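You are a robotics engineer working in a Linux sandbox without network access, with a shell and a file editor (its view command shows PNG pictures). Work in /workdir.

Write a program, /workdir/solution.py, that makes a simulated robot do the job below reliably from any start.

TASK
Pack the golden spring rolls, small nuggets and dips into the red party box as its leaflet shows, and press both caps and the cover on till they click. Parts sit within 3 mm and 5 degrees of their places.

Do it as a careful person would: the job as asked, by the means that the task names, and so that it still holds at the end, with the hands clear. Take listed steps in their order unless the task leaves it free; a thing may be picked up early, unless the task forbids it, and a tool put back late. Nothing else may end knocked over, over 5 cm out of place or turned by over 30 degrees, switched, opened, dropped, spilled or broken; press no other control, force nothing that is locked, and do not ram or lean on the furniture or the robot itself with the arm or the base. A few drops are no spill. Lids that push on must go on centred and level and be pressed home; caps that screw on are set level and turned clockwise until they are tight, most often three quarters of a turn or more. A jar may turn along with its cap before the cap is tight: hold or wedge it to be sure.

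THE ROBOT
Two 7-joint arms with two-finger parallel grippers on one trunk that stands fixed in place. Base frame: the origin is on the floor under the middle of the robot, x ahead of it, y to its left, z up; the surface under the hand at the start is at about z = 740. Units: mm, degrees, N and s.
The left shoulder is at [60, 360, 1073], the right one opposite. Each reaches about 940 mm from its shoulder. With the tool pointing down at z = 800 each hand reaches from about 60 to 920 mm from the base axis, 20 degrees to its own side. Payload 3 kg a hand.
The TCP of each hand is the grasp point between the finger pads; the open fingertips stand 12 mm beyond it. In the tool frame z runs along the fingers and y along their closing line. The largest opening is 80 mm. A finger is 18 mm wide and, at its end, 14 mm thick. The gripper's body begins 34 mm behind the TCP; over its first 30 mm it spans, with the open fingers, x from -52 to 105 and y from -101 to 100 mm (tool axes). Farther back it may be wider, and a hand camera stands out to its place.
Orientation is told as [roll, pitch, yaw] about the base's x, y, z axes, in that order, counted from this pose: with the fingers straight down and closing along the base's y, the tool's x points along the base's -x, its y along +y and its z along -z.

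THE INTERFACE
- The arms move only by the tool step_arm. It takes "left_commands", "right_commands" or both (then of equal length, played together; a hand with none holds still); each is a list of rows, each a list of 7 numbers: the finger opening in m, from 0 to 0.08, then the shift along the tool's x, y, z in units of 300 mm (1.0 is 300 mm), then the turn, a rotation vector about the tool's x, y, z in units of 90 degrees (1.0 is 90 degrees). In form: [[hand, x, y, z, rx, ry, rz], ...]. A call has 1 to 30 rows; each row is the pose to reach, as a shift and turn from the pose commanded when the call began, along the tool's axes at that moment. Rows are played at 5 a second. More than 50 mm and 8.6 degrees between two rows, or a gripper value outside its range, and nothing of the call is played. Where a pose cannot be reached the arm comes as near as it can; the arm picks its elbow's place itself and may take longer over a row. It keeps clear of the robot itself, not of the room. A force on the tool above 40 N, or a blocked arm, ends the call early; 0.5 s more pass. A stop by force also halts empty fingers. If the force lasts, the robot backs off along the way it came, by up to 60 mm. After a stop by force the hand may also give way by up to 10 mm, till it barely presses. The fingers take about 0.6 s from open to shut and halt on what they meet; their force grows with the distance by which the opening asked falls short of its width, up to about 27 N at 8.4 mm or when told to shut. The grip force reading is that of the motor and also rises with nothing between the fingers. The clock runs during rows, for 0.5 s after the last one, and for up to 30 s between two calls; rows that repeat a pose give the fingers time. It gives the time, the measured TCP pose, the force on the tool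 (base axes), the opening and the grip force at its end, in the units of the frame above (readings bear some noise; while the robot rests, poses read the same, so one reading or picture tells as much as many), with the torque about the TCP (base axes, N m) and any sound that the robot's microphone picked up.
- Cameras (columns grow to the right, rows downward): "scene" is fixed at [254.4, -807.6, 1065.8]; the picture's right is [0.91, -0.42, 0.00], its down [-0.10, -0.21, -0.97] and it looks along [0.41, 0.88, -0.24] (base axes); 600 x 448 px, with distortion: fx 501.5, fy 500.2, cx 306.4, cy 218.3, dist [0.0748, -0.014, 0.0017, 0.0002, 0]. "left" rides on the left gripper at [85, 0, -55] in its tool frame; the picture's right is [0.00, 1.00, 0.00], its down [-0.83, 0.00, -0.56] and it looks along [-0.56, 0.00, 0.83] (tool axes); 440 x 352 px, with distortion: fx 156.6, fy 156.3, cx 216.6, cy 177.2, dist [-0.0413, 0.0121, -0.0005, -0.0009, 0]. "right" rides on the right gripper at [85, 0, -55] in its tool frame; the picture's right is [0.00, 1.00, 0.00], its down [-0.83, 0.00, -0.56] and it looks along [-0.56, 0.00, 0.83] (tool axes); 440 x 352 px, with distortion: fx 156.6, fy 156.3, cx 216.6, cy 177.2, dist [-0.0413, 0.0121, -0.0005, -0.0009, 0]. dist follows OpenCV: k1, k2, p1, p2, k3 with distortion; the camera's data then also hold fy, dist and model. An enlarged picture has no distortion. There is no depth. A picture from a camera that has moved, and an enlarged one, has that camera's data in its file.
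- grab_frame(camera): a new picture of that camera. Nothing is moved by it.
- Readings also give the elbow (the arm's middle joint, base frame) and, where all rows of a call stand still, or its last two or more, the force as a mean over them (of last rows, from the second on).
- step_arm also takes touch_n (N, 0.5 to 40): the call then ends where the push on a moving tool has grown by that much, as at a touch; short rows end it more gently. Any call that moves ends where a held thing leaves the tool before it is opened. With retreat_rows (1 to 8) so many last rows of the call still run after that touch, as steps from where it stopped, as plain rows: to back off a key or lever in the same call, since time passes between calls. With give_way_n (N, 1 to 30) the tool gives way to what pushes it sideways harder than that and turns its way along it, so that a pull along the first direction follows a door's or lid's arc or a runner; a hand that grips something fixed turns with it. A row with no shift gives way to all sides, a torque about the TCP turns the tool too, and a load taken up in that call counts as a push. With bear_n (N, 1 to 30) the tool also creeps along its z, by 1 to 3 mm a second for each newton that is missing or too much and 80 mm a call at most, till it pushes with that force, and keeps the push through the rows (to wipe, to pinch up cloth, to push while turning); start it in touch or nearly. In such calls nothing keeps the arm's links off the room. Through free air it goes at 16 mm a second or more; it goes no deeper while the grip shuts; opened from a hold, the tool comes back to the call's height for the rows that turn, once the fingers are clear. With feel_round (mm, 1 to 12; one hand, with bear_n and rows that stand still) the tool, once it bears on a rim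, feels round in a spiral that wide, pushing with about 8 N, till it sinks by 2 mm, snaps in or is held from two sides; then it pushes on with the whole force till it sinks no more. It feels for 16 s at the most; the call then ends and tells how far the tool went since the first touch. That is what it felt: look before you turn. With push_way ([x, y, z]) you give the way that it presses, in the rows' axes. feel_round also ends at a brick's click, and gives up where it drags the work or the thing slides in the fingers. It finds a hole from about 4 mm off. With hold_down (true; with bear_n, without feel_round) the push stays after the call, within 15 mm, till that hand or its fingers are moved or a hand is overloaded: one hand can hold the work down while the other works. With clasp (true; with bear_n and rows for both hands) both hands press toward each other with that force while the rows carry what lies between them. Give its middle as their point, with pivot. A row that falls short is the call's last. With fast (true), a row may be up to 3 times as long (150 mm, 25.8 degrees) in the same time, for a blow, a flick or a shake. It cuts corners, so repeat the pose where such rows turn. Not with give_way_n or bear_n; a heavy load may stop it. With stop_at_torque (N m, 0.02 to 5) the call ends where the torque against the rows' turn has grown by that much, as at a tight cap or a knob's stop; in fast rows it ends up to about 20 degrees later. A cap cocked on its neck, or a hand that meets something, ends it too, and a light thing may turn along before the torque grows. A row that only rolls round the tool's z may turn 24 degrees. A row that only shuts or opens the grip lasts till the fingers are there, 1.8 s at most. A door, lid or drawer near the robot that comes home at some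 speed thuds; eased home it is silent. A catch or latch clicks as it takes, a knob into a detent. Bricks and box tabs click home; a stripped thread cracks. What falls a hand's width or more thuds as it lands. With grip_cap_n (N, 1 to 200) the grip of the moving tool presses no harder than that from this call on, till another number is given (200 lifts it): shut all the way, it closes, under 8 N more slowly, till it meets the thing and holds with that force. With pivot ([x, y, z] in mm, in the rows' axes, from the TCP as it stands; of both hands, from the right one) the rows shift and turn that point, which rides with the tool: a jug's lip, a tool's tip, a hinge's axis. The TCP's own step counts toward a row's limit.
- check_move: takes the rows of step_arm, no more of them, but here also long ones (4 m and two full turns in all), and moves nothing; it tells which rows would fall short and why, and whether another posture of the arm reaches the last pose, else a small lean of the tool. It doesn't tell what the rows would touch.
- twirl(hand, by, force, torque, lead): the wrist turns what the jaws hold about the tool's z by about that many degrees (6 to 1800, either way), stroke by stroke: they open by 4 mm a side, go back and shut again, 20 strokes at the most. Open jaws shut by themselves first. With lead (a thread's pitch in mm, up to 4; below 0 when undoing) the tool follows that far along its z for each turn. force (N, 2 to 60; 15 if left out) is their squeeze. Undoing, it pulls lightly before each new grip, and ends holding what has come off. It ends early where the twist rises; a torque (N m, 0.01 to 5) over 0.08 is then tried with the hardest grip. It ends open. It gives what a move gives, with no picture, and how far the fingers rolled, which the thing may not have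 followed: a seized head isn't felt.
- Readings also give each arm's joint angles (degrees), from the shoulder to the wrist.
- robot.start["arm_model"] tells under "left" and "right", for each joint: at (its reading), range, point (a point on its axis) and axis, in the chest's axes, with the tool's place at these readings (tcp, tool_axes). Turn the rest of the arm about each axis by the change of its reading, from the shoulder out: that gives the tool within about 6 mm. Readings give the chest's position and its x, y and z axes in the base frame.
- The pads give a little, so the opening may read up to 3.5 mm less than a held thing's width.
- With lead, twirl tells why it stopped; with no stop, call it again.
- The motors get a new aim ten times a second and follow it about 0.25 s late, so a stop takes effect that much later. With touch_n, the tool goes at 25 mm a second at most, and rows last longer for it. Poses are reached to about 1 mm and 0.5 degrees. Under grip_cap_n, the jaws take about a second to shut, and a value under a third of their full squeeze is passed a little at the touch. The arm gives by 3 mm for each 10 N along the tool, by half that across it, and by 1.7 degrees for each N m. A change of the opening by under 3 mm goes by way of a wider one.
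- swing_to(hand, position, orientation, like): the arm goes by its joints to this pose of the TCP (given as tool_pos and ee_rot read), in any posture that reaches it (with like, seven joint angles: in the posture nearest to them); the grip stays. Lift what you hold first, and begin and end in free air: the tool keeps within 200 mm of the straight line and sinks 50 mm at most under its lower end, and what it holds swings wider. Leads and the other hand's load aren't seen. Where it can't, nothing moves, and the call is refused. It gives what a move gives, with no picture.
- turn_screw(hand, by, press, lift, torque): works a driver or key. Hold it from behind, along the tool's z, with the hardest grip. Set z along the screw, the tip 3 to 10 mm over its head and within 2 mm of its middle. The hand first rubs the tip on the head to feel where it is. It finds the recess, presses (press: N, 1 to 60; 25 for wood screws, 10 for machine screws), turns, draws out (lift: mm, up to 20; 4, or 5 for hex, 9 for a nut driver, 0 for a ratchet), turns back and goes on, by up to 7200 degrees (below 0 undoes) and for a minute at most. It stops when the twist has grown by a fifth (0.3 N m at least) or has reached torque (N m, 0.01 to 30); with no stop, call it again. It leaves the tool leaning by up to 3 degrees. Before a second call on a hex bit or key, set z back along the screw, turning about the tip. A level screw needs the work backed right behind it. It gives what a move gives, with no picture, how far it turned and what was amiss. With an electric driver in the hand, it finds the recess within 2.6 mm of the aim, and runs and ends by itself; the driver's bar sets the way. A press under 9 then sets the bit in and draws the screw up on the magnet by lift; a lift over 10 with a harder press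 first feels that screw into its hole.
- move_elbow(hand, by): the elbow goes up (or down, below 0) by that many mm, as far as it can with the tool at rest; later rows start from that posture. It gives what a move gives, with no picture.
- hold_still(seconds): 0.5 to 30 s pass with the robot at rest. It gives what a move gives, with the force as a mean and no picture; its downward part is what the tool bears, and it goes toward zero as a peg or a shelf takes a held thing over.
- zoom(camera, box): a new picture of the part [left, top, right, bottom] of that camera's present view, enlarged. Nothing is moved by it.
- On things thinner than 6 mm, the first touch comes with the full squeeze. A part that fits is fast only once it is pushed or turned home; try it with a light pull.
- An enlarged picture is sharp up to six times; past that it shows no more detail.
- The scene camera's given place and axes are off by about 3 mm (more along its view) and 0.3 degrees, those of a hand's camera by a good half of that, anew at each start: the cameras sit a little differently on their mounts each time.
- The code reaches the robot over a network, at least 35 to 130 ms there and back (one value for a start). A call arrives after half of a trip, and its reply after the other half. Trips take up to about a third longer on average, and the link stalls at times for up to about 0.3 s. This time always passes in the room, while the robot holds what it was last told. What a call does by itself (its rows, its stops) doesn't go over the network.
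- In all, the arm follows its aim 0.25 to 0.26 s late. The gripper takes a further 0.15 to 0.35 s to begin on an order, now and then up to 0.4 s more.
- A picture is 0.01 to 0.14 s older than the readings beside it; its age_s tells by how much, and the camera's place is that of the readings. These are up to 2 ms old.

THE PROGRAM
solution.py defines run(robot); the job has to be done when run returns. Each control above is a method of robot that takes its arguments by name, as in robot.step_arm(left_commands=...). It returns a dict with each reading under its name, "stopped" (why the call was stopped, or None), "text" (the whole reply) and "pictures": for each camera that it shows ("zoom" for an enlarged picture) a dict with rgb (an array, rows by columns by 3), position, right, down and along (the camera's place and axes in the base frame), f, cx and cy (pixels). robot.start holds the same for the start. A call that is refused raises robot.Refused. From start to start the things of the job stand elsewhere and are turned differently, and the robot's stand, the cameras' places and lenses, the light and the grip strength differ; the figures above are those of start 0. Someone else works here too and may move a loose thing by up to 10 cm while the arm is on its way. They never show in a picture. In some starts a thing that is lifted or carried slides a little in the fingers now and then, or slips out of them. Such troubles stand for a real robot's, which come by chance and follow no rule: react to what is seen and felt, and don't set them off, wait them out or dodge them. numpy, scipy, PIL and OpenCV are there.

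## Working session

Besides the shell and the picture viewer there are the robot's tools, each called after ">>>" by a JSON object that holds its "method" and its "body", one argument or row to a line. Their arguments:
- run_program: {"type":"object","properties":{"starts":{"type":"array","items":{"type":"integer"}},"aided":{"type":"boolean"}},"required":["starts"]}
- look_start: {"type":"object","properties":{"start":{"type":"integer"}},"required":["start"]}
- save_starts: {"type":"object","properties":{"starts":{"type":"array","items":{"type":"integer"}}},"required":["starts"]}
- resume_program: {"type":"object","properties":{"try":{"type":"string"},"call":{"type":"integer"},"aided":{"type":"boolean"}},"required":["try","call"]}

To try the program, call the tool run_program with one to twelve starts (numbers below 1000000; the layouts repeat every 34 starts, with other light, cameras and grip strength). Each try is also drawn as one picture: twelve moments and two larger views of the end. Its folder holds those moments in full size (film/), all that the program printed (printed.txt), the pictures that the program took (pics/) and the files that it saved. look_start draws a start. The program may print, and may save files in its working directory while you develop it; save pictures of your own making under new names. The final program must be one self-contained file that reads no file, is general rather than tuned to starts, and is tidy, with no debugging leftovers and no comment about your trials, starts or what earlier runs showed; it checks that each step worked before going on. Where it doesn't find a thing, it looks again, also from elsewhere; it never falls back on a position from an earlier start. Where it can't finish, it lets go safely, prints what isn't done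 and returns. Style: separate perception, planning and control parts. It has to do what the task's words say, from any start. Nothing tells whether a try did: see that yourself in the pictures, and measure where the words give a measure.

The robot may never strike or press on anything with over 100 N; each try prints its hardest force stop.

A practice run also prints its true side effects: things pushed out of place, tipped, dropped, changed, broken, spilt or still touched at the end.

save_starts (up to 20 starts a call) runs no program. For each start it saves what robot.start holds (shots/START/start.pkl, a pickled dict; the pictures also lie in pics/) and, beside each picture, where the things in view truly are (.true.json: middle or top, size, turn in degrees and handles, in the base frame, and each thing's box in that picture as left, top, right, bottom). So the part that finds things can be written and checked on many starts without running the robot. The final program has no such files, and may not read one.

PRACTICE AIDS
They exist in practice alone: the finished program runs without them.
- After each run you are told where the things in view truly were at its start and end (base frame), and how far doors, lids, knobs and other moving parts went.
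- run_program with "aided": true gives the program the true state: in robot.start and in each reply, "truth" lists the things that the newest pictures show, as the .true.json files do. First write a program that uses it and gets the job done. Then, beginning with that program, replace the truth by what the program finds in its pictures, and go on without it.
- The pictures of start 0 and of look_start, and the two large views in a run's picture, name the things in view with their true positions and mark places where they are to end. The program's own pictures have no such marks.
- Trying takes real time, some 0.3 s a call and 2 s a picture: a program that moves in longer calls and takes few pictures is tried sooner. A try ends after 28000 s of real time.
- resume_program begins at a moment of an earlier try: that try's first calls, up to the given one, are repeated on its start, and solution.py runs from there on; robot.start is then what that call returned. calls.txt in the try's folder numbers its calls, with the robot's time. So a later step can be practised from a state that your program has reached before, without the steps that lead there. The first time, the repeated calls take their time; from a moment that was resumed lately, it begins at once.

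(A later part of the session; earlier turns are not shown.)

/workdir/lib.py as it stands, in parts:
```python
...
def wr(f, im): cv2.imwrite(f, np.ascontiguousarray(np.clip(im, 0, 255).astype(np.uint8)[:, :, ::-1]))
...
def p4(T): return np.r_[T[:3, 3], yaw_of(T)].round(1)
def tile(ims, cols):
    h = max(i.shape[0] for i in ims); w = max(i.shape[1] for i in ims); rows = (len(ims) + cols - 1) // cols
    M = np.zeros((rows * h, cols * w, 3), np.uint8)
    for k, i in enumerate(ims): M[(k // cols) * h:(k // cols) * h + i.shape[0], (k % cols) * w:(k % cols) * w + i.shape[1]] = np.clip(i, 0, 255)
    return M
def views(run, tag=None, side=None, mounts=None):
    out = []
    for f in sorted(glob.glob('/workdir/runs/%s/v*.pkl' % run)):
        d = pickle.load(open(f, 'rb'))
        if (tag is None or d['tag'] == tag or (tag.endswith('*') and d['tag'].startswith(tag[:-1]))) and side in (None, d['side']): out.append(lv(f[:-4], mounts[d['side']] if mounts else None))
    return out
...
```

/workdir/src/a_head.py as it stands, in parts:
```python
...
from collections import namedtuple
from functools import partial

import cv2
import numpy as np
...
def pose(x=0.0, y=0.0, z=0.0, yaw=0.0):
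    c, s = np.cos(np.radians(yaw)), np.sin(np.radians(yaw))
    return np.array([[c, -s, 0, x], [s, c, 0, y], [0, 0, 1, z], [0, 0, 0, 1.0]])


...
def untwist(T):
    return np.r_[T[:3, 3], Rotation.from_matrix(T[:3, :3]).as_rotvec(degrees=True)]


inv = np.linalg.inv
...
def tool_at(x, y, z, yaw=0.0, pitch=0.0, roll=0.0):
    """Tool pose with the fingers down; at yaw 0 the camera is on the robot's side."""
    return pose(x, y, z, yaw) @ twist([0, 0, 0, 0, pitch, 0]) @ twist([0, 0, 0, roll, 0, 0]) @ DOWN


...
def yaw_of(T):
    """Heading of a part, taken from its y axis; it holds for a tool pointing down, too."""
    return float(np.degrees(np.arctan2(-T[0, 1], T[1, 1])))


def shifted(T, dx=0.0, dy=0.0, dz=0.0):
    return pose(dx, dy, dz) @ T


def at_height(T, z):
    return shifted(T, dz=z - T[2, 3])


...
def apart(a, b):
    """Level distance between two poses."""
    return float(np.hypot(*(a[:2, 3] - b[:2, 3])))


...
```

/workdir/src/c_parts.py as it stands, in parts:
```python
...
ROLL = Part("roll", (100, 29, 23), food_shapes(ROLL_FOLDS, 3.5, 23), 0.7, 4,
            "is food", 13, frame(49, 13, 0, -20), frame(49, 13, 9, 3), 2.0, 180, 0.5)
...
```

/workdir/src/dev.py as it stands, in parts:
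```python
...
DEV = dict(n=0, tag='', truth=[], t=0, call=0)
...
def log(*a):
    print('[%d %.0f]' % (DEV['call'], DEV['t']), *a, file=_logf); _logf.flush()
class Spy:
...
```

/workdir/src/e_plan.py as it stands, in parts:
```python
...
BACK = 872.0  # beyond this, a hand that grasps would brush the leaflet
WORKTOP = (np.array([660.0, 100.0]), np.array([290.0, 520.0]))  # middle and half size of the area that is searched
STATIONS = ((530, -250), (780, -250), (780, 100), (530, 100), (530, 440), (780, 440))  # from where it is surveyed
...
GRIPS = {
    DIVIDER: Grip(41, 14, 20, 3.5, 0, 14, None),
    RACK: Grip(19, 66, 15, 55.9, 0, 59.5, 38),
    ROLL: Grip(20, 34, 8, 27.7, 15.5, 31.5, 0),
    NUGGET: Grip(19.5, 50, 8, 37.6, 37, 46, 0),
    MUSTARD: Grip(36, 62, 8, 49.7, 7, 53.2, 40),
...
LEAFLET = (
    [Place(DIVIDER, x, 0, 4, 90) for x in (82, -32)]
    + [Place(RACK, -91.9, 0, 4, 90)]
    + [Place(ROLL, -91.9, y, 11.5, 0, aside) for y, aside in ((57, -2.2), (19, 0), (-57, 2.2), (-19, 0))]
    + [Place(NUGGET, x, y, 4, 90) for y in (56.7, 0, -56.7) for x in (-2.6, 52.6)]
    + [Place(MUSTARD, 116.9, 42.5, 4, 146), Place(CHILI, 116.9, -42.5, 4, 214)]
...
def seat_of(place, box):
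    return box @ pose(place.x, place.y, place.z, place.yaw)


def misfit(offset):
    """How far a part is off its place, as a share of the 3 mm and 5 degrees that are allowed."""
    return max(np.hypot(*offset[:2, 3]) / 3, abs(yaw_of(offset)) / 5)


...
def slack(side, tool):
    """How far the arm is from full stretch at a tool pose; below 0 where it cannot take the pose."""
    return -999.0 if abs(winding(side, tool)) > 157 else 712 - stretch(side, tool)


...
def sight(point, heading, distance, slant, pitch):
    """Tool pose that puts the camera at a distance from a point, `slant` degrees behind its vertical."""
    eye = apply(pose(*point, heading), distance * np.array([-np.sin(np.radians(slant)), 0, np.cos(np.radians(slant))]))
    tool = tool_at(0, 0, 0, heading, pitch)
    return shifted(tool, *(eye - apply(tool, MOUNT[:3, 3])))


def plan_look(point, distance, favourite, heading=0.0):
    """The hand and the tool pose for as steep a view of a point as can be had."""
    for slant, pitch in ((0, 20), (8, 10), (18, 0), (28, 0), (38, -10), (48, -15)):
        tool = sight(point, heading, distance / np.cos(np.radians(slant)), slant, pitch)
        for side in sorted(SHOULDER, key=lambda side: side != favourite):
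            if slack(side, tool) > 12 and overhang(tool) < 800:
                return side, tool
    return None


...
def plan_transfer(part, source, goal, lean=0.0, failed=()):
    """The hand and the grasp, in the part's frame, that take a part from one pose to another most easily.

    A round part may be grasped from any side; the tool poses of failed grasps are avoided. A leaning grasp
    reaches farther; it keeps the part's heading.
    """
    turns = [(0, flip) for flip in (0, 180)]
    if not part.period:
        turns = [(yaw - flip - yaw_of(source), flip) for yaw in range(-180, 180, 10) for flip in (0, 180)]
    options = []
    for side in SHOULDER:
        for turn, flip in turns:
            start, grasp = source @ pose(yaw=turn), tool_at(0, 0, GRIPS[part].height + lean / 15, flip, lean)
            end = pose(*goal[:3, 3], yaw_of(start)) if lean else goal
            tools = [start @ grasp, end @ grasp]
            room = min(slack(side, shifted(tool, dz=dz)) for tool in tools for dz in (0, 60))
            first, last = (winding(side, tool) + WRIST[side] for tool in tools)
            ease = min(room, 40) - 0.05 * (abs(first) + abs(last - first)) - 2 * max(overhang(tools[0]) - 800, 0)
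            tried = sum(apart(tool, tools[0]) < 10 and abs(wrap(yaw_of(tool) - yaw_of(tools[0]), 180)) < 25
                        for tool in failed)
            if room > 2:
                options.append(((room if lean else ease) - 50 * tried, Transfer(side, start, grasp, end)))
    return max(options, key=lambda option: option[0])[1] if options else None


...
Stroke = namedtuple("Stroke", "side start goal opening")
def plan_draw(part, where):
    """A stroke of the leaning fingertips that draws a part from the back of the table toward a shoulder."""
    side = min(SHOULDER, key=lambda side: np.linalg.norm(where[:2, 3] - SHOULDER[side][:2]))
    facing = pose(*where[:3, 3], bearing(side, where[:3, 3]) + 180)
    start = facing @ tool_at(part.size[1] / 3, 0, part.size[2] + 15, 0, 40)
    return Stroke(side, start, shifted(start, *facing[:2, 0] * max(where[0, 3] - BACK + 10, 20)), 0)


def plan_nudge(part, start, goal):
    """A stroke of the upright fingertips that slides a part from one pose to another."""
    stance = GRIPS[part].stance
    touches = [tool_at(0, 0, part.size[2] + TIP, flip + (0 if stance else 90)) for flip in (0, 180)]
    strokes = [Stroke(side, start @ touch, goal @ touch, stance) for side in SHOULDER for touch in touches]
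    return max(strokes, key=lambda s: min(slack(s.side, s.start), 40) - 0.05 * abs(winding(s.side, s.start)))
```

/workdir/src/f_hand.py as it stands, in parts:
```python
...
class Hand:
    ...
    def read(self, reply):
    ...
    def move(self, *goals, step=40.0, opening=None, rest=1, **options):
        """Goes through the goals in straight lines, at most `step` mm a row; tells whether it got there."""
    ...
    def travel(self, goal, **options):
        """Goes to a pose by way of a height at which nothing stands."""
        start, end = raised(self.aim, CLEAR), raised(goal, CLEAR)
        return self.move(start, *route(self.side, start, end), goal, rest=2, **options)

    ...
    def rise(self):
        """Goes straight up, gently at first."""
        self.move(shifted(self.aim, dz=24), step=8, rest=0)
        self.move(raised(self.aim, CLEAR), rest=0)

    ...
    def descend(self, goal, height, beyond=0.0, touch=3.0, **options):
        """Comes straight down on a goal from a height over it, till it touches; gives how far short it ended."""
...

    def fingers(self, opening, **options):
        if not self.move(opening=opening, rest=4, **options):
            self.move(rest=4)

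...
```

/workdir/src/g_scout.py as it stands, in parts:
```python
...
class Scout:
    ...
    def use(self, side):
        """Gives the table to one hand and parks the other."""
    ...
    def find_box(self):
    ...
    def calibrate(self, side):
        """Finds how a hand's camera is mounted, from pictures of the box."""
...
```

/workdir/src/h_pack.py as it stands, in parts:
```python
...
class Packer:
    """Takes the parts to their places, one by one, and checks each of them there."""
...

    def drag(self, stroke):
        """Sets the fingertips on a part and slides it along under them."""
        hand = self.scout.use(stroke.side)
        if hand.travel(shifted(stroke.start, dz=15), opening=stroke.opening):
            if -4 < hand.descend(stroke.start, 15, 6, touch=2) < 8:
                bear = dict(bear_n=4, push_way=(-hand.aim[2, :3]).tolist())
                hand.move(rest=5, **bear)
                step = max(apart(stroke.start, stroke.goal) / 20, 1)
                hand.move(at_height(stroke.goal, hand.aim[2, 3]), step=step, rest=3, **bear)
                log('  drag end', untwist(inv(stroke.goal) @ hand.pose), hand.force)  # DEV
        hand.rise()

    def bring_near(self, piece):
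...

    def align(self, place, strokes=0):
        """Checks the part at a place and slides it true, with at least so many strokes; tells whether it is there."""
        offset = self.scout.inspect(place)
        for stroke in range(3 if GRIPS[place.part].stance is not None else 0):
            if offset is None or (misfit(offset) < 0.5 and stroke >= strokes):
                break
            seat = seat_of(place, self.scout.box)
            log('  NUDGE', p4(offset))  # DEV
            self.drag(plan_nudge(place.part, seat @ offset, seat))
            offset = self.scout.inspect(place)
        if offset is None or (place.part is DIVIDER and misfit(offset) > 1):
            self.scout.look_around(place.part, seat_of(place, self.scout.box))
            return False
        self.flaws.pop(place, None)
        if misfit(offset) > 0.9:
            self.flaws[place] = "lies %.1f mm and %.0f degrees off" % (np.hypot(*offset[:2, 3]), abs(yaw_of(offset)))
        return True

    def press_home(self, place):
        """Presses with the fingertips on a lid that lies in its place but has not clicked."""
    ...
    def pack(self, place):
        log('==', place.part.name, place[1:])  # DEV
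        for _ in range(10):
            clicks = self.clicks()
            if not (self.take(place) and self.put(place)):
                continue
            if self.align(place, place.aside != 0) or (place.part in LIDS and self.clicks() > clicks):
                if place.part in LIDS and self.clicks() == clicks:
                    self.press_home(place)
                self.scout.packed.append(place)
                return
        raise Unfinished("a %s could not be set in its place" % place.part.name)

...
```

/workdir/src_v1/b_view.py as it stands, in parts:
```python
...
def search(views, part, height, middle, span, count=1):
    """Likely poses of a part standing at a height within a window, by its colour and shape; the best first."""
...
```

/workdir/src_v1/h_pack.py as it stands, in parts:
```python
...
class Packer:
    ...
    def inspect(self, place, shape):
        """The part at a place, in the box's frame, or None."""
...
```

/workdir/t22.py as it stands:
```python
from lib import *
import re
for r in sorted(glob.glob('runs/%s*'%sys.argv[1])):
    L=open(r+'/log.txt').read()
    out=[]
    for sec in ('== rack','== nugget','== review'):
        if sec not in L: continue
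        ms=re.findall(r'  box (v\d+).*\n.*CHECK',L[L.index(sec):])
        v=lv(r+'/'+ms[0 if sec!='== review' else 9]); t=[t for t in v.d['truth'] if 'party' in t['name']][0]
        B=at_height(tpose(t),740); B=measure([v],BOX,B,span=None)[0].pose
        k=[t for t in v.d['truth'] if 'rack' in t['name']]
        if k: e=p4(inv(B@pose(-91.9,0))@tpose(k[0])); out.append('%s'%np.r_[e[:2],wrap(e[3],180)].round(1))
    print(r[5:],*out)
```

```bash
cd /workdir && cat runs/01[3-7]*/log.txt | grep -E "  held" | python3 -c "
import sys,re,numpy as np
R=[[float(x) for x in re.findall(r'-?\d+\.?\d*',l.split('held')[1])] for l in sys.stdin if 'T[' in l]
R=np.array(R); print(len(R)); print(np.percentile(abs(R),[50,90,99,100],axis=0))
print(R[(abs(R[:,:3]).max(1)>2)|(R[:,4]>5)])"
for r in runs/01[3-7]*; do awk -v r=$r '/\] ==/{p=$4} /CHECK/{ if ($NF ~ /^t[0-9]+$/ && substr($NF,2)+0>2) print r,p,$0}' $r/log.txt; done | cut -c1-140
```

```text
316
[[ 0.4    0.2    0.3    0.3    0.   ]
 [ 1.     0.5    0.8    1.2    1.   ]
 [ 1.7    0.7    6.395  5.125  3.85 ]
 [ 2.4   73.6   89.7    6.1    5.   ]]
[[  0.3  -0.1   6.5  -0.2   0. ]
 [  1.2  -0.2   4.2   0.2   0. ]
 [  0.8   0.1   5.8   0.2   0. ]
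 [ -0.4  -0.3   5.8   0.3   0. ]
 [  2.4  38.5 -89.7   0.5   0. ]
 [  0.2  73.6 -89.2  -0.5   0. ]
 [ -1.  -35.9 -88.4   0.4   0. ]
 [  0.1   0.2   2.2   0.3   0. ]
 [  0.3  -0.   -5.7   0.3   0. ]
 [  0.3   0.3   3.8   1.3   0. ]
 [ -0.8  -0.3   2.3  -0.5   0. ]
 [  0.8  -0.2   4.4   1.1   0. ]]
runs/013_start34 roll [220 378]   CHECK v049 [-0.5  1.2  0.  -0.5] 0.91 1 T[-0.3  1.1  1.  -0.3] t9
runs/013_start34 review [592 998]   CHECK v118 [-1.   0.7  0.  -0.5] 0.93 1 T[-0.5  0.2  1.  -0.2] t7
runs/013_start37 roll [218 397]   CHECK v052 [ 0.3  1.2  0.  -0.3] 0.97 1 T[0.5 0.5 1.  0.2] t5
runs/013_start39 roll [156 290]   CHECK v038 [-0.1 -2.2  0.  -0.4] 0.93 1 T[-0.6 -2.1  1.  -0.4] t6
runs/013_start39 roll [227 423]   CHECK v050 [  1.2   1.    0.  179.7] 0.97 1 T[ 1.1  0.7  1.  -0.2] t6
runs/013_start40 roll [225 415]   CHECK v051 [ 0.7  0.8  0.  -0.3] 0.93 1 T[1.  0.7 1.  0.1] t7
runs/014_start42 roll [210 402]   CHECK v051 [-0.1  2.5  0.  -0.3] 0.85 1 T[ 0.2  2.8  1.  -0.2] t12
runs/014_start43 roll [221 417]   CHECK v051 [ 0.6  1.   0.  -0.3] 0.96 1 T[ 0.5  0.5  1.  -0.5] t3
runs/014_start44 roll [152 288]   CHECK v046 [ 0.3 -1.9  0.  -0.4] 0.97 1 T[ 0.2 -1.7  1.  -0.4] t6
runs/014_start46 roll [221 410]   CHECK v051 [-0.6  0.6  0.  -0.2] 0.97 1 T[-0.7  0.3  1.   0.3] t3
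runs/014_start47 roll [176 307]   CHECK v041 [-0.8 -2.4  0.  -0.5] 0.93 1 T[-1.4 -2.6  1.   0. ] t12
runs/014_start47 roll [187 329]   CHECK v043 [  0.4  -1.7   0.  179.3] 0.95 1 T[ 0.5 -1.8  1.   0. ] t8
runs/014_start47 review [687 1172]   CHECK v119 [ 0.4 -2.2  0.  -0.5] 0.95 1 T[ 0.7 -2.7  1.  -0.1] t7
runs/014_start52 roll [191 359]   CHECK v050 [-0.6 -3.7  0.  -0.3] 0.97 1 T[-0.3 -3.6  1.   0.2] t9
runs/014_start53 roll [225 412]   CHECK v051 [ -0.8   0.8   0.  179.6] 0.95 1 T[-1.2  1.2  1.   0.3] t6
runs/015_start42 roll [164 300]   CHECK v041 [-0.7 -4.3  0.   0.4] 0.92 1 T[-0.8 -4.4  1.   0.5] t7
runs/015_start42 roll [201 375]   CHECK v048 [-1.5  5.8  0.  -0.5] 0.93 1 T[-1.2  5.5  1.  -0.6] t4
runs/015_start53 roll [154 279]   CHECK v039 [-0.4 -1.3  0.  -0.4] 0.97 1 T[-0.5 -0.9  1.  -0.1] t3
runs/015_start53 roll [228 420]   CHECK v051 [-0.4  0.8  0.  -0.4] 0.96 1 T[-0.3  0.6  1.  -0.2] t3
runs/017_start42 roll [150 300]   CHECK v039 [-0.6 -4.3  0.   0.1] 0.83 1 T[-1.  -3.8  1.   0.2] t8
runs/017_start69 roll [164 311]   CHECK v039 [-0.2 -2.3  0.   0.1] 0.92 1 T[-0.5 -2.6  1.   0.5] t8
runs/017_start70 roll [150 299]   CHECK v038 [ 3.2  0.9  0.  -0.1] 0.72 1 T[-0.4  1.1  2.  -0.8] t39
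runs/017_start70 roll [161 322]   CHECK v040 [1.6 0.2 0.  0.2] 0.71 1 T[-1.2  0.2  2.  -0.8] t39
runs/017_start70 roll [172 345]   CHECK v042 [ 0.9  0.2  0.  -0.2] 0.70 1 T[-2.4  0.1  2.  -0.8] t39
runs/017_start70 review [714 1357]   CHECK v128 [ 1.2  2.7  0.  -0.2] 0.72 1 T[-2.2  2.2  2.  -0.5] t39
runs/017_start70 review [724 1378]   CHECK v130 [0.3 2.2 0.  0.1] 0.72 1 T[-2.5  2.2  2.  -0.4] t39
runs/017_start70 review [738 1403]   CHECK v132 [1.3 1.8 0.  0.5] 0.72 1 T[-1.6  2.1  2.  -0.4] t39
runs/017_start70 review [749 1426]   CHECK v134 [1.2 2.  0.  0.3] 0.72 1 T[-1.2  2.1  2.  -0.4] t39
runs/017_start72 roll [156 312]   CHECK v039 [-0.8 -1.   0.  -0.5] 0.93 1 T[-0.2 -1.4  1.  -0.1] t4
runs/017_start75 roll [155 296]   CHECK v039 [-1.2 -1.2  0.  -0.5] 0.87 1 T[-0.8 -1.3  1.  -0.3] t8
runs/017_start79 divider [91 164]   CHECK v027 [ 13.7 -14.    0.    1.3] 0.47 1 T[ 7.4  4.8  5.  89.7] t89
runs/017_start82 roll [228 445]   CHECK v051 [0.1 0.8 0.  0. ] 0.95 1 T[0.3 0.5 1.  0.4] t6
runs/017_start85 roll [148 293]   CHECK v039 [ 0.4 -3.3  0.   0.1] 0.93 1 T[ 0.1 -3.7  1.   0.7] t12
runs/017_start85 roll [159 316]   CHECK v041 [ 0.2 -3.2  0.   0.1] 0.93 1 T[-0.3 -2.9  1.   0.7] t11
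runs/017_start85 roll [173 341]   CHECK v043 [ 0.1 -3.   0.   0.1] 0.94 1 T[-0.3 -3.1  1.   0.7] t9
runs/017_start85 roll [245 481]   CHECK v055 [0.2 4.  0.  0.1] 0.96 1 T[-0.1  3.8  1.   0.2] t6
```

```bash
cd /workdir && sed -n '/== rack/,/== nugget/p' runs/017_start85/log.txt | grep -E "==|CHECK|NUDGE|descend|let go|drag" | cut -c1-120;  sed -n '/== review/,$p' runs/017_start85/log.txt | grep -E "CHECK|NUDGE" | head -6| cut -c1-120; awk -F'[][ ]' '$2>=604 && $2<=622' runs/017_start69/log.txt | cut -c1-170
```

```text
[95 176] == rack (-91.9, 0, 4, 90, 0.0)
[103 206]   descend [-0.3  0.2 -0.3  0.   0.   0.1] [-0.1  0.3  0.1]
[110 223]   descend [ 0.8  1.   0.3  0.1 -0.  -0.1] [ 0.4  0.6 -0.3]
[111 224]   let go 59.9 [-0.1  0.4  0.7]
[119 239]   CHECK v034 [ 1.4 -0.1  0.   0.1] 0.91 0 T[ 1.   0.4  0.  -0.3] t0
[119 239] == roll (-91.9, 57, 11.5, 0, -2.2)
[131 265]   descend [ 0.1 -0.1 -0.6  0.1 -0.  -0.1] [ 0.6 -0.5 -0.1]
[142 284]   descend [-0.1 -0.3  0.5  0.1 -0.4  0.3] [ 0.3 -0.4 -0.8]
[143 285]   let go 31.8 [ 0.8 -0.7  0.9]
[148 293]   CHECK v039 [ 0.4 -3.3  0.   0.1] 0.93 1 T[ 0.1 -3.7  1.   0.7] t12
[148 293]   NUDGE [ 0.4 -3.3  0.   0.1]
[152 308]   descend [-0.4  0.2 -2.6 -0.2 -0.   0.2] [-0.3 -0.1  0. ]
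[154 311]   drag end [-0.2 -0.3 -3.4 -0.1 -0.1  0. ] [-0.8  0.2  2.9]
[159 316]   CHECK v041 [ 0.2 -3.2  0.   0.1] 0.93 1 T[-0.3 -2.9  1.   0.7] t11
[159 316]   NUDGE [ 0.2 -3.2  0.   0.1]
[166 333]   descend [ 0.4 -0.1 -2.4  0.3 -0.2 -0.1] [-0.1  0.1  0.2]
[168 336]   drag end [ 0.1 -0.  -3.2 -0.   0.1  0.3] [-0.9  0.9  3.1]
[173 341]   CHECK v043 [ 0.1 -3.   0.   0.1] 0.94 1 T[-0.3 -3.1  1.   0.7] t9
[173 341]   NUDGE [ 0.1 -3.   0.   0.1]
[177 356]   descend [-0.5 -0.1 -0.5  0.1  0.2 -0.2] [-0.2  0.   0.6]
[179 359]   drag end [-0.6 -0.4 -0.3 -0.2 -0.1  0. ] [-0.7  0.9  3.9]
[184 364]   CHECK v045 [-0.3  0.8  0.  -0.3] 0.95 1 T[-0.5  0.8  0.  -0.3] t0
[184 364] == roll (-91.9, 19, 11.5, 0, 0)
[202 399]   descend [-0.3 -0.3 -0.8  0.3  0.   0.1] [ 0.7 -0.5  0. ]
[211 415]   descend [ 0.2  0.   0.2  0.  -0.2  0.1] [-1.1  0.1 -1. ]
[212 417]   let go 31.6 [-0.4 -0.2  0.3]
[217 424]   CHECK v050 [0.1 0.8 0.  1.1] 0.97 1 T[-0.4  0.5  0.   1.7] t0
[217 424] == roll (-91.9, -57, 11.5, 0, 2.2)
[229 454]   descend [-0.2 -0.2 -0.7  0.1 -0.1 -0.1] [ 0.3 -0.1 -0.2]
[239 472]   descend [-0.1  0.   0.1 -0.2  0.1  0.2] [ 0.2  0.  -0.5]
[240 473]   let go 31.8 [ 0.2  0.1 -0.6]
[245 481]   CHECK v055 [0.2 4.  0.  0.1] 0.96 1 T[-0.1  3.8  1.   0.2] t6
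[245 481]   NUDGE [0.2 4.  0.  0.1]
[252 499]   descend [ 0.4  0.2 -0.6  0.2 -0.  -0.2] [ 0.   1.  -0.7]
[254 503]   drag end [-0.1 -0.6 -0.5 -0.   0.2  0.2] [ 1.3 -0.2  3.2]
[259 508]   CHECK v057 [ 0.5  0.7  0.  -0.3] 0.96 1 T[0.7 0.9 0.  0.2] t0
[259 508] == roll (-91.9, -19, 11.5, 0, 0)
[268 532]   descend [ 0.4  0.3 -0.4 -0.1 -0.1  0.2] [-0.2 -0.2  0.2]
[276 546]   descend [ 0.3 -0.3 -0.1  0.2 -0.1 -0.1] [-0.4 -0.2  0.1]
[277 547]   let go 31.0 [-0.8 -1.1  0.1]
[284 559]   CHECK v062 [ 1.9  0.7  0.  -0. ] 0.96 1 T[1.8 0.3 0.  0.1] t0
[284 559]   NUDGE [ 1.9  0.7  0.  -0. ]
[291 575]   descend [-0.2 -0.3 -0.6  0.3  0.1 -0. ] [-0.2 -0.7 -0.4]
[293 579]   drag end [-0.5 -0.9 -0.4  0.  -0.3  0.1] [ 0.7 -0.9  3.6]
[298 584]   CHECK v064 [ 0.1  0.4  0.  -0.1] 0.96 1 T[-0.4  0.9  0.   0.2] t0
[298 584] == nugget (-2.6, 56.7, 4, 90, 0.0)
[663 1226]   CHECK v124 [ 0.9  0.9  0.  -0.8] 0.95 1 T[0.5 1.1 0.  0.2] t0
[666 1230]   CHECK v126 [0.8 1.3 0.  0.5] 0.98 1 T[0.7 0.6 0.  1.1] t0
[666 1230]   NUDGE [0.8 1.3 0.  0.5]
[677 1252]   CHECK v128 [ 0.5  0.3  0.  -0.3] 0.98 1 T[ 0.8 -0.3  0.   0.1] t0
[680 1258]   CHECK v130 [ 0.   0.3  0.  -0.4] 0.97 1 T[0.1 0.1 0.  0.2] t0
[683 1262]   CHECK v132 [-0.   0.1  0.  -0.2] 0.96 1 T[-0.8  0.1  0.   0.2] t0
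[606 1124]   descend [-0.3 -0.2 -0.3 -0.2 -0.2  0.1] [-0.2 -0.6 -0.6]
[607 1126]   gap 55.6 [-0.2 -0.1 -0.1]
[611 1133]    ! ['stopped in row 5 (right hand): the held thing left the tool; the commanded pose is now the measured one']
[612 1134]   let go 58.9 [-0.2 -0.1  0.2]
[617 1144]   around cap [[675.0, -186.9]]
[619 1146]   close cap v112 1.00 [ 674.1 -186.8  742.9   -0. ] 1.00 0 T?
[619 1146] plan ('right', array([ 674.1, -186.8,  758.9,   20. ]), array([654.7,  15. , 786. ,  57.7]))
[621 1149]   over z 743.1 0.18
[621 1149]   over v113 [ 674.  -186.9  744.    -0. ] 0.93 T? alone 0.99 [-0.4 -0.1  0.  -0. ]
```

```bash
cd /workdir && python3 - <<'E'
import re,glob,numpy as np
# first CHECK after each roll drop, by place
from collections import defaultdict
D=defaultdict(list)
for r in sorted(glob.glob('runs/01[3-7]*')):
    cur=None
    for l in open(r+'/log.txt'):
        m=re.search(r'== roll \(\S+, (\S+), \S+, \S+?(?:, (\S+))?\)',l)
        if m: cur=(m[1]); continue
        if '==' in l: cur=None
        if cur and 'CHECK' in l:
            m=re.search(r'\] (\S+) \d T\[(.*?)\] t(\d+)',l)
            if m: t=[float(x) for x in m[2].split()]; D[cur].append('%.1f/%s'%(t[1],m[3]))
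            cur=None
for k,v in D.items(): print(k,' '.join(v))
E
python3 t22.py 017 | tail -20
```

```text
57 -0.4/0 -1.6/0 -2.1/6 -2.2/1 -3.4/2 -0.1/0 -1.7/6 -0.5/0 -2.6/12 -2.2/0 -3.6/9 -1.4/1 -4.4/7 -0.9/3 -3.8/8 -2.6/8 1.1/39 -1.4/4 -1.3/8 -0.8/0 -3.7/12
19 0.2/0 -0.2/0 -0.3/0 -1.2/0 -0.9/0 -0.2/0 0.6/0 0.4/0 0.5/0 0.6/0 0.8/0 -0.0/0 5.5/4 0.2/0 3.3/0 -0.3/0 0.3/0 0.8/0 0.2/0 -0.8/0 0.5/0
-57 1.1/9 0.5/5 0.7/6 0.7/7 2.8/12 0.5/3 0.9/0 0.3/3 1.3/1 0.7/1 1.3/0 1.2/6 3.4/0 0.6/3 3.4/0 0.9/2 2.9/0 0.2/0 0.6/0 0.5/6 3.8/6
-19 -0.6/0 -0.2/0 -0.1/0 -0.0/0 1.0/0 0.8/0 1.2/0 0.7/0 -0.6/0 0.7/0 0.2/0 -0.4/0 0.6/0 0.0/0 0.5/0 -0.2/0 0.8/0 0.5/0 -0.4/0 0.0/0 0.3/0
017_start42 [-0.5  0.3  0.4] [0.5 0.5 0.2] [1.9 1.  0.1]
017_start69 [ 0.3 -0.5  0.5] [ 0.6 -0.   0.4] [0.9 0.2 0. ]
017_start70 [ 0.3  0.7 -0.1] [ 0.2  1.6 -0.5] [ 0.7  0.7 -0.5]
017_start72 [ 1.6  0.5 -0.1] [ 0.5 -0.3 -0.4] [ 1.5  0.7 -0.6]
017_start75 [-0.7  0.7 -0.2] [0.3 0.2 0.5]
017_start79
017_start82 [ 0.2 -0.1  0.3] [ 0.9 -0.3  0.3] [ 0.2 -0.5  0.3]
017_start85 [-0.4  1.  -0.3] [-0.2  0.4  0.1] [0.4 1.1 0.2]
```

```bash
cd /workdir && python3 - <<'E'
import re,glob,numpy as np
E=[]
for r in sorted(glob.glob('runs/01[5-7]*')):
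    J={int(l.split()[0]):[float(x) for x in l.split()[2:-1]] for l in open(r+'/joints.txt')}
    part=None
    for l in open(r+'/log.txt'):
        if '] ==' in l: part=l.split()[3]
        m=re.match(r'\[(\d+) \d+\]   gap',l)
        if m:
            c=int(m[1])-1; fin=np.array(J[c][10:13]); k=c
            while k-1 in J and J[k-1][12]<fin[2]+8: k-=1
            e=np.array(J[k][10:13])-fin
            E.append((part,abs(J[c][14])+abs(J[c][13]),*e,J[c][5],r[5:],k))
for lean in (0,1):
    A=np.array([e[2:5] for e in E if (e[1]>5)==lean]); print(len(A),np.percentile(A,[0,5,50,95,100],axis=0).round(1))
print([ (e[0],round(e[1]),np.round(e[2:5],1).tolist(),e[5],e[6],e[7]) for e in E if np.abs(e[2:5]).max()>1.9])
# touch height on rolls against tilt
for r in sorted(glob.glob('runs/01[5-7]*')):
    L=open(r+'/log.txt').read().split('\n'); part=None; out=[]
    for i,l in enumerate(L):
        if '] ==' in l: part=l.split()[3]
        if part=='roll' and 'NUDGE' in l:
            t=L[i-1].split()[-1]; d=[x for x in L[i:i+5] if 'descend' in x or 'drag end' in x]
            z=[re.findall(r'-?\d+\.\d*',x.split(']',1)[1])[2] for x in d]; n=[x for x in L[i+1:i+12] if 'CHECK' in x]
            out.append('%s %s>%s'%(t,'/'.join(z),n[0].split()[-1]))
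    print(r[5:],out)
E
```

```text
163 [[-1.6 -1.4 -1.6]
 [-1.1 -1.  -1.2]
 [ 0.   0.   0. ]
 [ 1.1  1.1  1.3]
 [ 1.6  3.3  2.1]]
20 [[-1.7 -1.5 -1.2]
 [-1.  -1.  -0.8]
 [-0.3  0.   0. ]
 [ 1.8  0.7  1.1]
 [ 1.8  1.1  1.2]]
[('roll', 0, [0.5, -1.3, 2.1], 29.1, '015_start53', 132), ('rack', 0, [1.1, 2.1, 0.1], 48.5, '017_start70', 102), ('roll', 0, [0.7, 3.3, 0.0], 29.3, '017_start70', 211)]
015_start42 ['t7 -0.5/-0.6>t0', 't4 -0.7/-0.5>t0', 't0 -0.5/-0.7>t0', 't0 -0.5/-0.5>t0', 't0 -0.5/-0.4>t0']
015_start53 ['t3 -0.5/-0.5>t0', 't3 -0.5/-0.4>t0']
016_start34 []
017_start42 ['t8 -0.5/-0.4>t0', 't0 -0.7/-0.7>t0', 't0 -0.7/-0.7>t0', 't0 -0.5/-0.5>t0', 't0 -0.5/-0.4>t0']
017_start69 ['t8 -0.4/-0.5>t0', 't2 -0.4/-0.5>t0']
017_start70 ['t39 -3.6/-3.7>t39', 't39 -3.6/-3.5>t39', 't0 -0.5/-0.5>t0']
017_start72 ['t4 -0.5/-0.4>t0', 't0 -0.5/-0.5>t0']
017_start75 ['t8 -0.6/-0.3>t0', 't0 -0.6/-0.4>t0']
017_start79 []
017_start82 ['t0 -0.4/-0.4>t0', 't6 -0.4/-0.4>t0']
017_start85 ['t12 -2.6/-3.4>t11', 't11 -2.4/-3.2>t9', 't9 -0.5/-0.3>t0', 't6 -0.6/-0.5>t0', 't0 -0.6/-0.4>t0']
```

```bash
cd /workdir && cat src/exp3.py; sed -n 1,20p src/exp2.py; python3 - <<'E'
from lib import *
V=views('017_start75','survey')
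for v in V[6:12]: print(v.name[-4:],v.eye, p4(v.tool))
wr('viz/a.png',tile([cv2.resize(v.raw,(440,352)) for v in V[6:12]],3))
E
```

```text
def run(robot):
    robot = Spy(robot)
    h = Hand(robot, 'right')
    def show(tag, r):
        h.read(r); print(tag, r['t'], r['stopped'], r['right_joint angles'], r['right_elbow'], p4(h.pose), [l for l in r['text'].split('\n') if not l.startswith(('left_', 'right_', 'chest', 't: '))][:3])
    for T in (tool_at(611, 73, 875, 0, 20), tool_at(640, -200, 860, 0), tool_at(600, 100, 860, 90), tool_at(835, -158, 860, -170, 30), PARKED['right']):
        h.travel(T)
        show('still', robot.hold_still(seconds=0.5))
        show('down', robot.move_elbow(hand='right', by=-25))
        show('up', robot.move_elbow(hand='right', by=200))
        h.move(rest=1); print('   ', p4(h.pose))
    show('flip', robot.swing_to(hand='right', position=[430, -450, 1000], orientation=[0, 0, 0], like=[116, 36, -129, 153, 33, 57, -39]))
    show('back', robot.swing_to(hand='right', position=[430, -450, 1000], orientation=[0, 0, 0], like=[-13, -24, 0, 154, 0, 49, -13]))
    show('same', robot.swing_to(hand='right', position=[430, -450, 1000], orientation=[0, 0, 0], like=[-13, -24, 0, 154, 0, 49, -13]))
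    show('down', robot.move_elbow(hand='right', by=-30))
    show('back', robot.swing_to(hand='right', position=[430, -450, 1000], orientation=[0, 0, 0], like=[-13, -24, 0, 154, 0, 49, -13]))
    h.move(rest=1); print('   ', p4(h.pose))
def cap_edges(eye):
    return [arc_edge(28.2, 10, -1, "greenness", -eye, 95), arc_edge(28.2, 10, -1, "green", eye, 70)]
def cup_edges(eye):
    return [arc_edge(25.2, 32, -1, "blue")]
def run(robot):
    robot = Spy(robot)
    L, R = Hand(robot, 'left'), Hand(robot, 'right')
    L.mount = MOUNT @ twist([-1.09,-.07,6.39,.12,.04,.09]); R.mount = MOUNT @ twist([1.3,1.33,2.03,.15,.03,.06])
    S = dict(box=pose(557.8, 101, 740, -82))
    PARK = dict(left=tool_at(430, 450, 1000), right=tool_at(430, -450, 1000))
    def other(h): return R if h is L else L
    def use(h):
        o = other(h)
        if apart(o.pose, PARK[o.side]) > 20: o.move(at_height(o.aim, max(900, o.aim[2, 3])), PARK[o.side])
    def seebox(h):
        v = h.look(); f = fit_part([v], box_edges, S['box'], [10, 10, 0, 0, 0, 5])
        log('box', p4(f.pose), round(f.support, 2), f.spread * 10, v.name); S['box'] = f.pose
    def err(h, g): return untwist(inv(g) @ h.pose)
    def see(h, edges, T, zoom=3, z=20):
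        v = h.look(apply(T, [0, 0, z]), zoom); f = fit_part([v], edges, T, [10, 10, 0, 0, 0, 0]); log('see', p4(f.pose), round(f.support, 2), v.name); return f.pose
v118 [ 564.33 -311.19 1038.94] [ 625.6 -311.6  960.4    0. ]
v119 [ 719.76 -310.63 1038.99] [ 804.1 -310.8  986.     0.1]
v120 [ 661.26   39.26 1040.94] [745.2  38.9 985.6  -0.2]
v121 [ 565.99   39.99 1039.91] [625.8  39.8 959.1  -0.4]
v122 [ 566.89  381.19 1041.11] [626.7 381.  960.3  -0.4]
v123 [ 722.16  378.86 1042.68] [806.  378.4 987.2  -0.4]
```

View /workdir/viz/a.png

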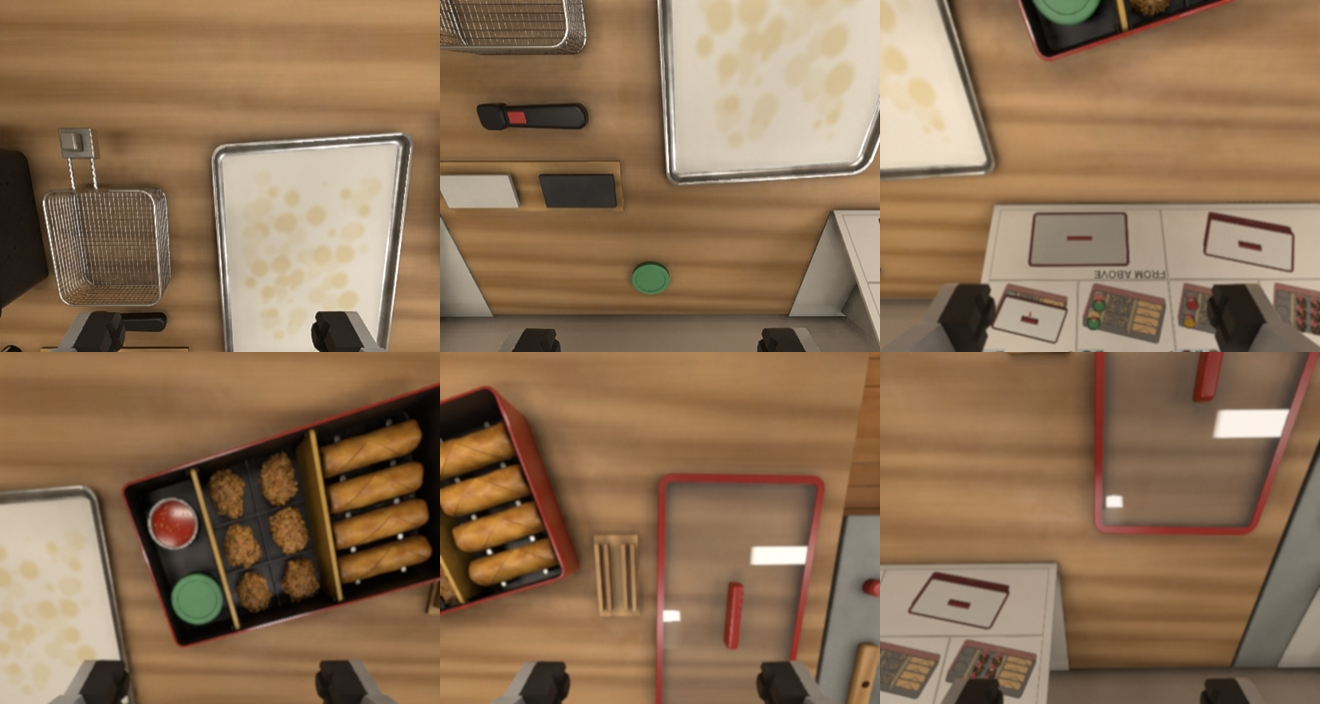

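```bash
cd /workdir && cp -r src src_v2 && python3 - <<'E'
import re
def sub(f,a,b):
    s=open(f).read(); assert s.count(a)==1,(f,a,s.count(a)); open(f,'w').write(s.replace(a,b))
P='src/e_plan.py'
sub(P,'np.array([660.0, 100.0]), np.array([290.0, 520.0])','np.array([695.0, 100.0]), np.array([325.0, 540.0])')
sub(P,'''    for slant, pitch in ((0, 20), (8, 10), (18, 0), (28, 0), (38, -10), (48, -15)):
        tool = sight(point, heading, distance / np.cos(np.radians(slant)), slant, pitch)
''','''    for scale, (slant, pitch) in product((1, 1.5), ((0, 20), (8, 10), (18, 0), (28, 0), (38, -10), (48, -15))):
        tool = sight(point, heading, scale * distance / np.cos(np.radians(slant)), slant, pitch)
''')
sub('src/a_head.py','from functools import partial\n','from functools import partial\nfrom itertools import product\n')
sub(P,'GRIPS[part].height + lean / 15','GRIPS[part].height + lean / 10')
sub(P,'''    start = facing @ tool_at(part.size[1] / 3, 0, part.size[2] + 15, 0, 40)
    return Stroke(side, start, shifted(start, *facing[:2, 0] * max(where[0, 3] - BACK + 10, 20)), 0)
''','''    stance = GRIPS[part].stance or 0
    starts = [facing @ tool_at(0 if stance else part.size[1] / 3, 0, part.size[2] + 15, 0, lean) for lean in (40, 45, 50)]
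    start = next((start for start in starts if slack(side, start) > 5), starts[-1])
    return Stroke(side, start, shifted(start, *facing[:2, 0] * max(where[0, 3] - BACK + 10, 20)), stance)
''')
H='src/f_hand.py'
sub(H,'''    def fingers(self''','''    def wipe(self, goal):
        """Goes level to a goal while the fingertips bear lightly on what is under them."""
        step = max(apart(self.aim, goal) / 20, 1)
        self.move(at_height(goal, self.aim[2, 3]), step=step, rest=4, bear_n=4, push_way=(-self.aim[2, :3]).tolist())

    def fingers(self''')
K='src/h_pack.py'
sub(K,'''    def drag(self, stroke):
        """Sets the fingertips on a part and slides it along under them."""
        hand = self.scout.use(stroke.side)
        if hand.travel(shifted(stroke.start, dz=15), opening=stroke.opening):
            if -4 < hand.descend(stroke.start, 15, 6, touch=2) < 8:
                bear = dict(bear_n=4, push_way=(-hand.aim[2, :3]).tolist())
                hand.move(rest=5, **bear)
                step = max(apart(stroke.start, stroke.goal) / 20, 1)
                hand.move(at_height(stroke.goal, hand.aim[2, 3]), step=step, rest=3, **bear)
                log('  drag end', untwist(inv(stroke.goal) @ hand.pose), hand.force)  # DEV
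        hand.rise()
''','''    def drag(self, stroke, back=None):
        """Sets the fingertips on a part and slides it along under them; tells whether it lay flat.

        A roll that stands high has turned on its side: it is rolled along `back` instead, till it lies flat.
        """
        hand, flat = self.scout.use(stroke.side), False
        if hand.travel(shifted(stroke.start, dz=15), opening=stroke.opening):
            if -4 < hand.descend(stroke.start, 15, 6, touch=2) < 8:
                hand.wipe(stroke.start)
                flat = back is None or hand.pose[2, 3] < stroke.start[2, 3] + 1.5
                log('  drag start', untwist(inv(stroke.start) @ hand.pose), hand.force)  # DEV
                if flat:
                    hand.wipe(stroke.goal)
                for distance in range(2, 16, 2):
                    if not flat and hand.pose[2, 3] > stroke.start[2, 3] + 1.5:
                        hand.wipe(shifted(stroke.start, *back * distance))
                        log('  ROLL BACK', distance, untwist(inv(stroke.start) @ hand.pose), hand.force)  # DEV
                log('  drag end', untwist(inv(stroke.goal) @ hand.pose), hand.force)  # DEV
        hand.rise()
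        return flat
''')
sub(K,'''    def align(self, place, strokes=0):
        """Checks the part at a place and slides it true, with at least so many strokes; tells whether it is there."""
        offset = self.scout.inspect(place)
        for stroke in range(3 if GRIPS[place.part].stance is not None else 0):
            if offset is None or (misfit(offset) < 0.5 and stroke >= strokes):
                break
            seat = seat_of(place, self.scout.box)
            log('  NUDGE', p4(offset))  # DEV
            self.drag(plan_nudge(place.part, seat @ offset, seat))
            offset = self.scout.inspect(place)
''','''    def align(self, place, flat=True):
        """Checks the part at a place and slides it true; tells whether it is there.

        A part that is not known to lie flat is felt as well.
        """
        offset = self.scout.inspect(place)
        for _ in range(4 if GRIPS[place.part].stance is not None else 0):
            if offset is None or (flat and misfit(offset) < 0.5):
                break
            seat = seat_of(place, self.scout.box)
            toward_tooth = seat[:2, 1] * np.copysign(1, offset[1, 3] + place.aside) if place.part is ROLL else None
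            log('  NUDGE', p4(offset))  # DEV
            flat = self.drag(plan_nudge(place.part, seat @ offset, seat), toward_tooth)
            offset = self.scout.inspect(place)
''')
sub(K,'''        if misfit(offset) > 0.9:
            self.flaws[place] = "lies %.1f mm and %.0f degrees off" % (np.hypot(*offset[:2, 3]), abs(yaw_of(offset)))
''','''        if misfit(offset) > 0.9:
            self.flaws[place] = "lies %.1f mm and %.0f degrees off" % (np.hypot(*offset[:2, 3]), abs(yaw_of(offset)))
        elif not flat:
            self.flaws[place] = "does not lie flat"
''')
sub(K,'self.align(place, place.aside != 0)','self.align(place, flat=place.part is not ROLL)')
E
cat > src/x_roll.py <<'E'

def run(robot):
    robot = Spy(robot)
    p = Packer(robot); s = p.scout
    for h in s.hands.values(): h.rise()
    s.find_box()
    for side in ("right", "left"): s.calibrate(side)
    s.packed = list(LEAFLET[:3])
    print(p.align(LEAFLET[3], flat=False), p.flaws, s.inspect(LEAFLET[2]))
E
./mk.sh dev x_roll
```

```text
(no output)
```

>>> {"method": "resume_program", "body": {
  "try": "017_start70",
  "call": 147,
  "aided": true
}}

```text
start 70: the program ran to its end; ended at 416 s after 70 calls; force stops 0; side effects: none; picture: runs/018_start70/film.png
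truly, at the start (base frame, mm): party box middle [562.0, 119.0, 766.0], turned -88.0 degrees; gold divider middle [576.0, 342.0, 768.0], turned -99.0 degrees; gold divider middle [572.0, 313.0, 768.0], turned -99.0 degrees; roll rack middle [770.0, 205.0, 749.0], turned -1.0 degrees; golden spring roll middle [585.0, -141.0, 755.0], turned 10.0 degrees; golden spring roll middle [594.0, -188.0, 755.0], turned 5.0 degrees; golden spring roll middle [597.0, -236.0, 755.0], turned 9.0 degrees; golden spring roll middle [606.0, -284.0, 755.0], turned 4.0 degrees; small nugget middle [683.0, -136.0, 754.0], turned 15.0 degrees; small nugget middle [691.0, -200.0, 754.0], turned -3.0 degrees; small nugget middle [699.0, -263.0, 754.0], turned 11.0 degrees; small nugget middle [750.0, -128.0, 754.0], turned 1.0 degrees; small nugget middle [759.0, -191.0, 754.0], turned 19.0 degrees; small nugget middle [767.0, -255.0, 754.0], turned 4.0 degrees; chili dip cup middle [706.0, 57.0, 756.0], turned -111.0 degrees; mustard dip cup middle [804.0, 17.0, 756.0], turned -100.0 degrees
truly, at the end (base frame, mm): party box middle [564.0, 119.0, 766.0], turned -88.0 degrees; gold divider middle [565.0, 37.0, 766.0], turned -88.0 degrees; gold divider middle [563.0, 152.0, 766.0], turned -88.0 degrees; roll rack middle [559.0, 211.0, 753.0], turned -88.0 degrees; golden spring roll middle [617.0, 213.0, 763.0], turned -88.0 degrees; golden spring roll middle [594.0, -188.0, 755.0], turned 5.0 degrees; golden spring roll middle [597.0, -236.0, 755.0], turned 9.0 degrees; golden spring roll middle [606.0, -284.0, 755.0], turned 4.0 degrees; small nugget middle [683.0, -136.0, 754.0], turned 15.0 degrees; small nugget middle [691.0, -200.0, 754.0], turned -3.0 degrees; small nugget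 middle [699.0, -263.0, 754.0], turned 11.0 degrees; small nugget middle [750.0, -128.0, 754.0], turned 1.0 degrees; small nugget middle [759.0, -191.0, 754.0], turned 19.0 degrees; small nugget middle [767.0, -255.0, 754.0], turned 4.0 degrees; chili dip cup middle [706.0, 57.0, 756.0], turned -111.0 degrees; mustard dip cup middle [804.0, 17.0, 756.0], turned -100.0 degrees
True {} [[ 1.  -0.   0.  -1.6]
 [ 0.   1.   0.  -0.2]
 [ 0.   0.   1.   0. ]
 [ 0.   0.   0.   1. ]]
```

```bash
cd /workdir && cut -c1-150 runs/018_start70/log.txt
```

```text
[6 297] SURVEY
[24 332] box 0.6109329462051392 [566.6 118.3 737.1 -88.2] 1.0 2.006242
[36 355] mount right 5 [ 1.9  0.7  2.9  0.2 -0.3 -0. ] [563.4 119.5 740.1 -88.3] 0.9571005917159763
[50 382] mount left 6 [ 2.6 -0.8 -3.1  0.4 -0.3 -0. ] [563.5 119.5 740.1 -88.4] 0.9286600496277916
[52 386]   box v019 [-0.6  0.3  0.   0.1] 0.97 0.97 [0.9 0.7 0.5] T[1.1 0.2 0.  0.3] t0
[53 386]   CHECK v020 [-0.6 -3.6  0.  -0.4] 0.94 1 T[-0.5 -4.   0.   0.3] t0
[53 386]   NUDGE [-0.6 -3.6  0.  -0.4]
[60 402]    ! ['stopped in row 7 (left hand): TOUCH now ']
[60 402]   descend [-0.2  0.  -0.6 -0.1 -0.1  0.2] [-0.2 -0.4  0.7]
[61 403]   drag start [-0.4  0.  -0.6 -0.1 -0.1 -0.3] [-0.7  0.6  4.6]
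[62 406]   drag end [-0.1 -0.1 -0.6 -0.   0.3  0.1] [-0.9  0.2  5. ]
[66 411]   box v021 [ 0.1 -0.   0.  -0. ] 0.96 0.96 [1.  0.7 0.5] T[1.  0.2 0.  0.3] t0
[67 411]   CHECK v022 [-0.1 -1.4  0.  -0.4] 0.96 1 T[ 0.5 -1.1  0.   0.3] t0
[69 415]   box v023 [-0.  -0.6  0.  -0.1] 0.80 0.80 [0.9 0.6 0.4] T[1.  0.8 0.  0.4] t0
[70 415]   CHECK v024 [-1.6 -0.2  0.   0.1] 0.72 0 T[-1.7 -0.8  0.   0.4] t0
```

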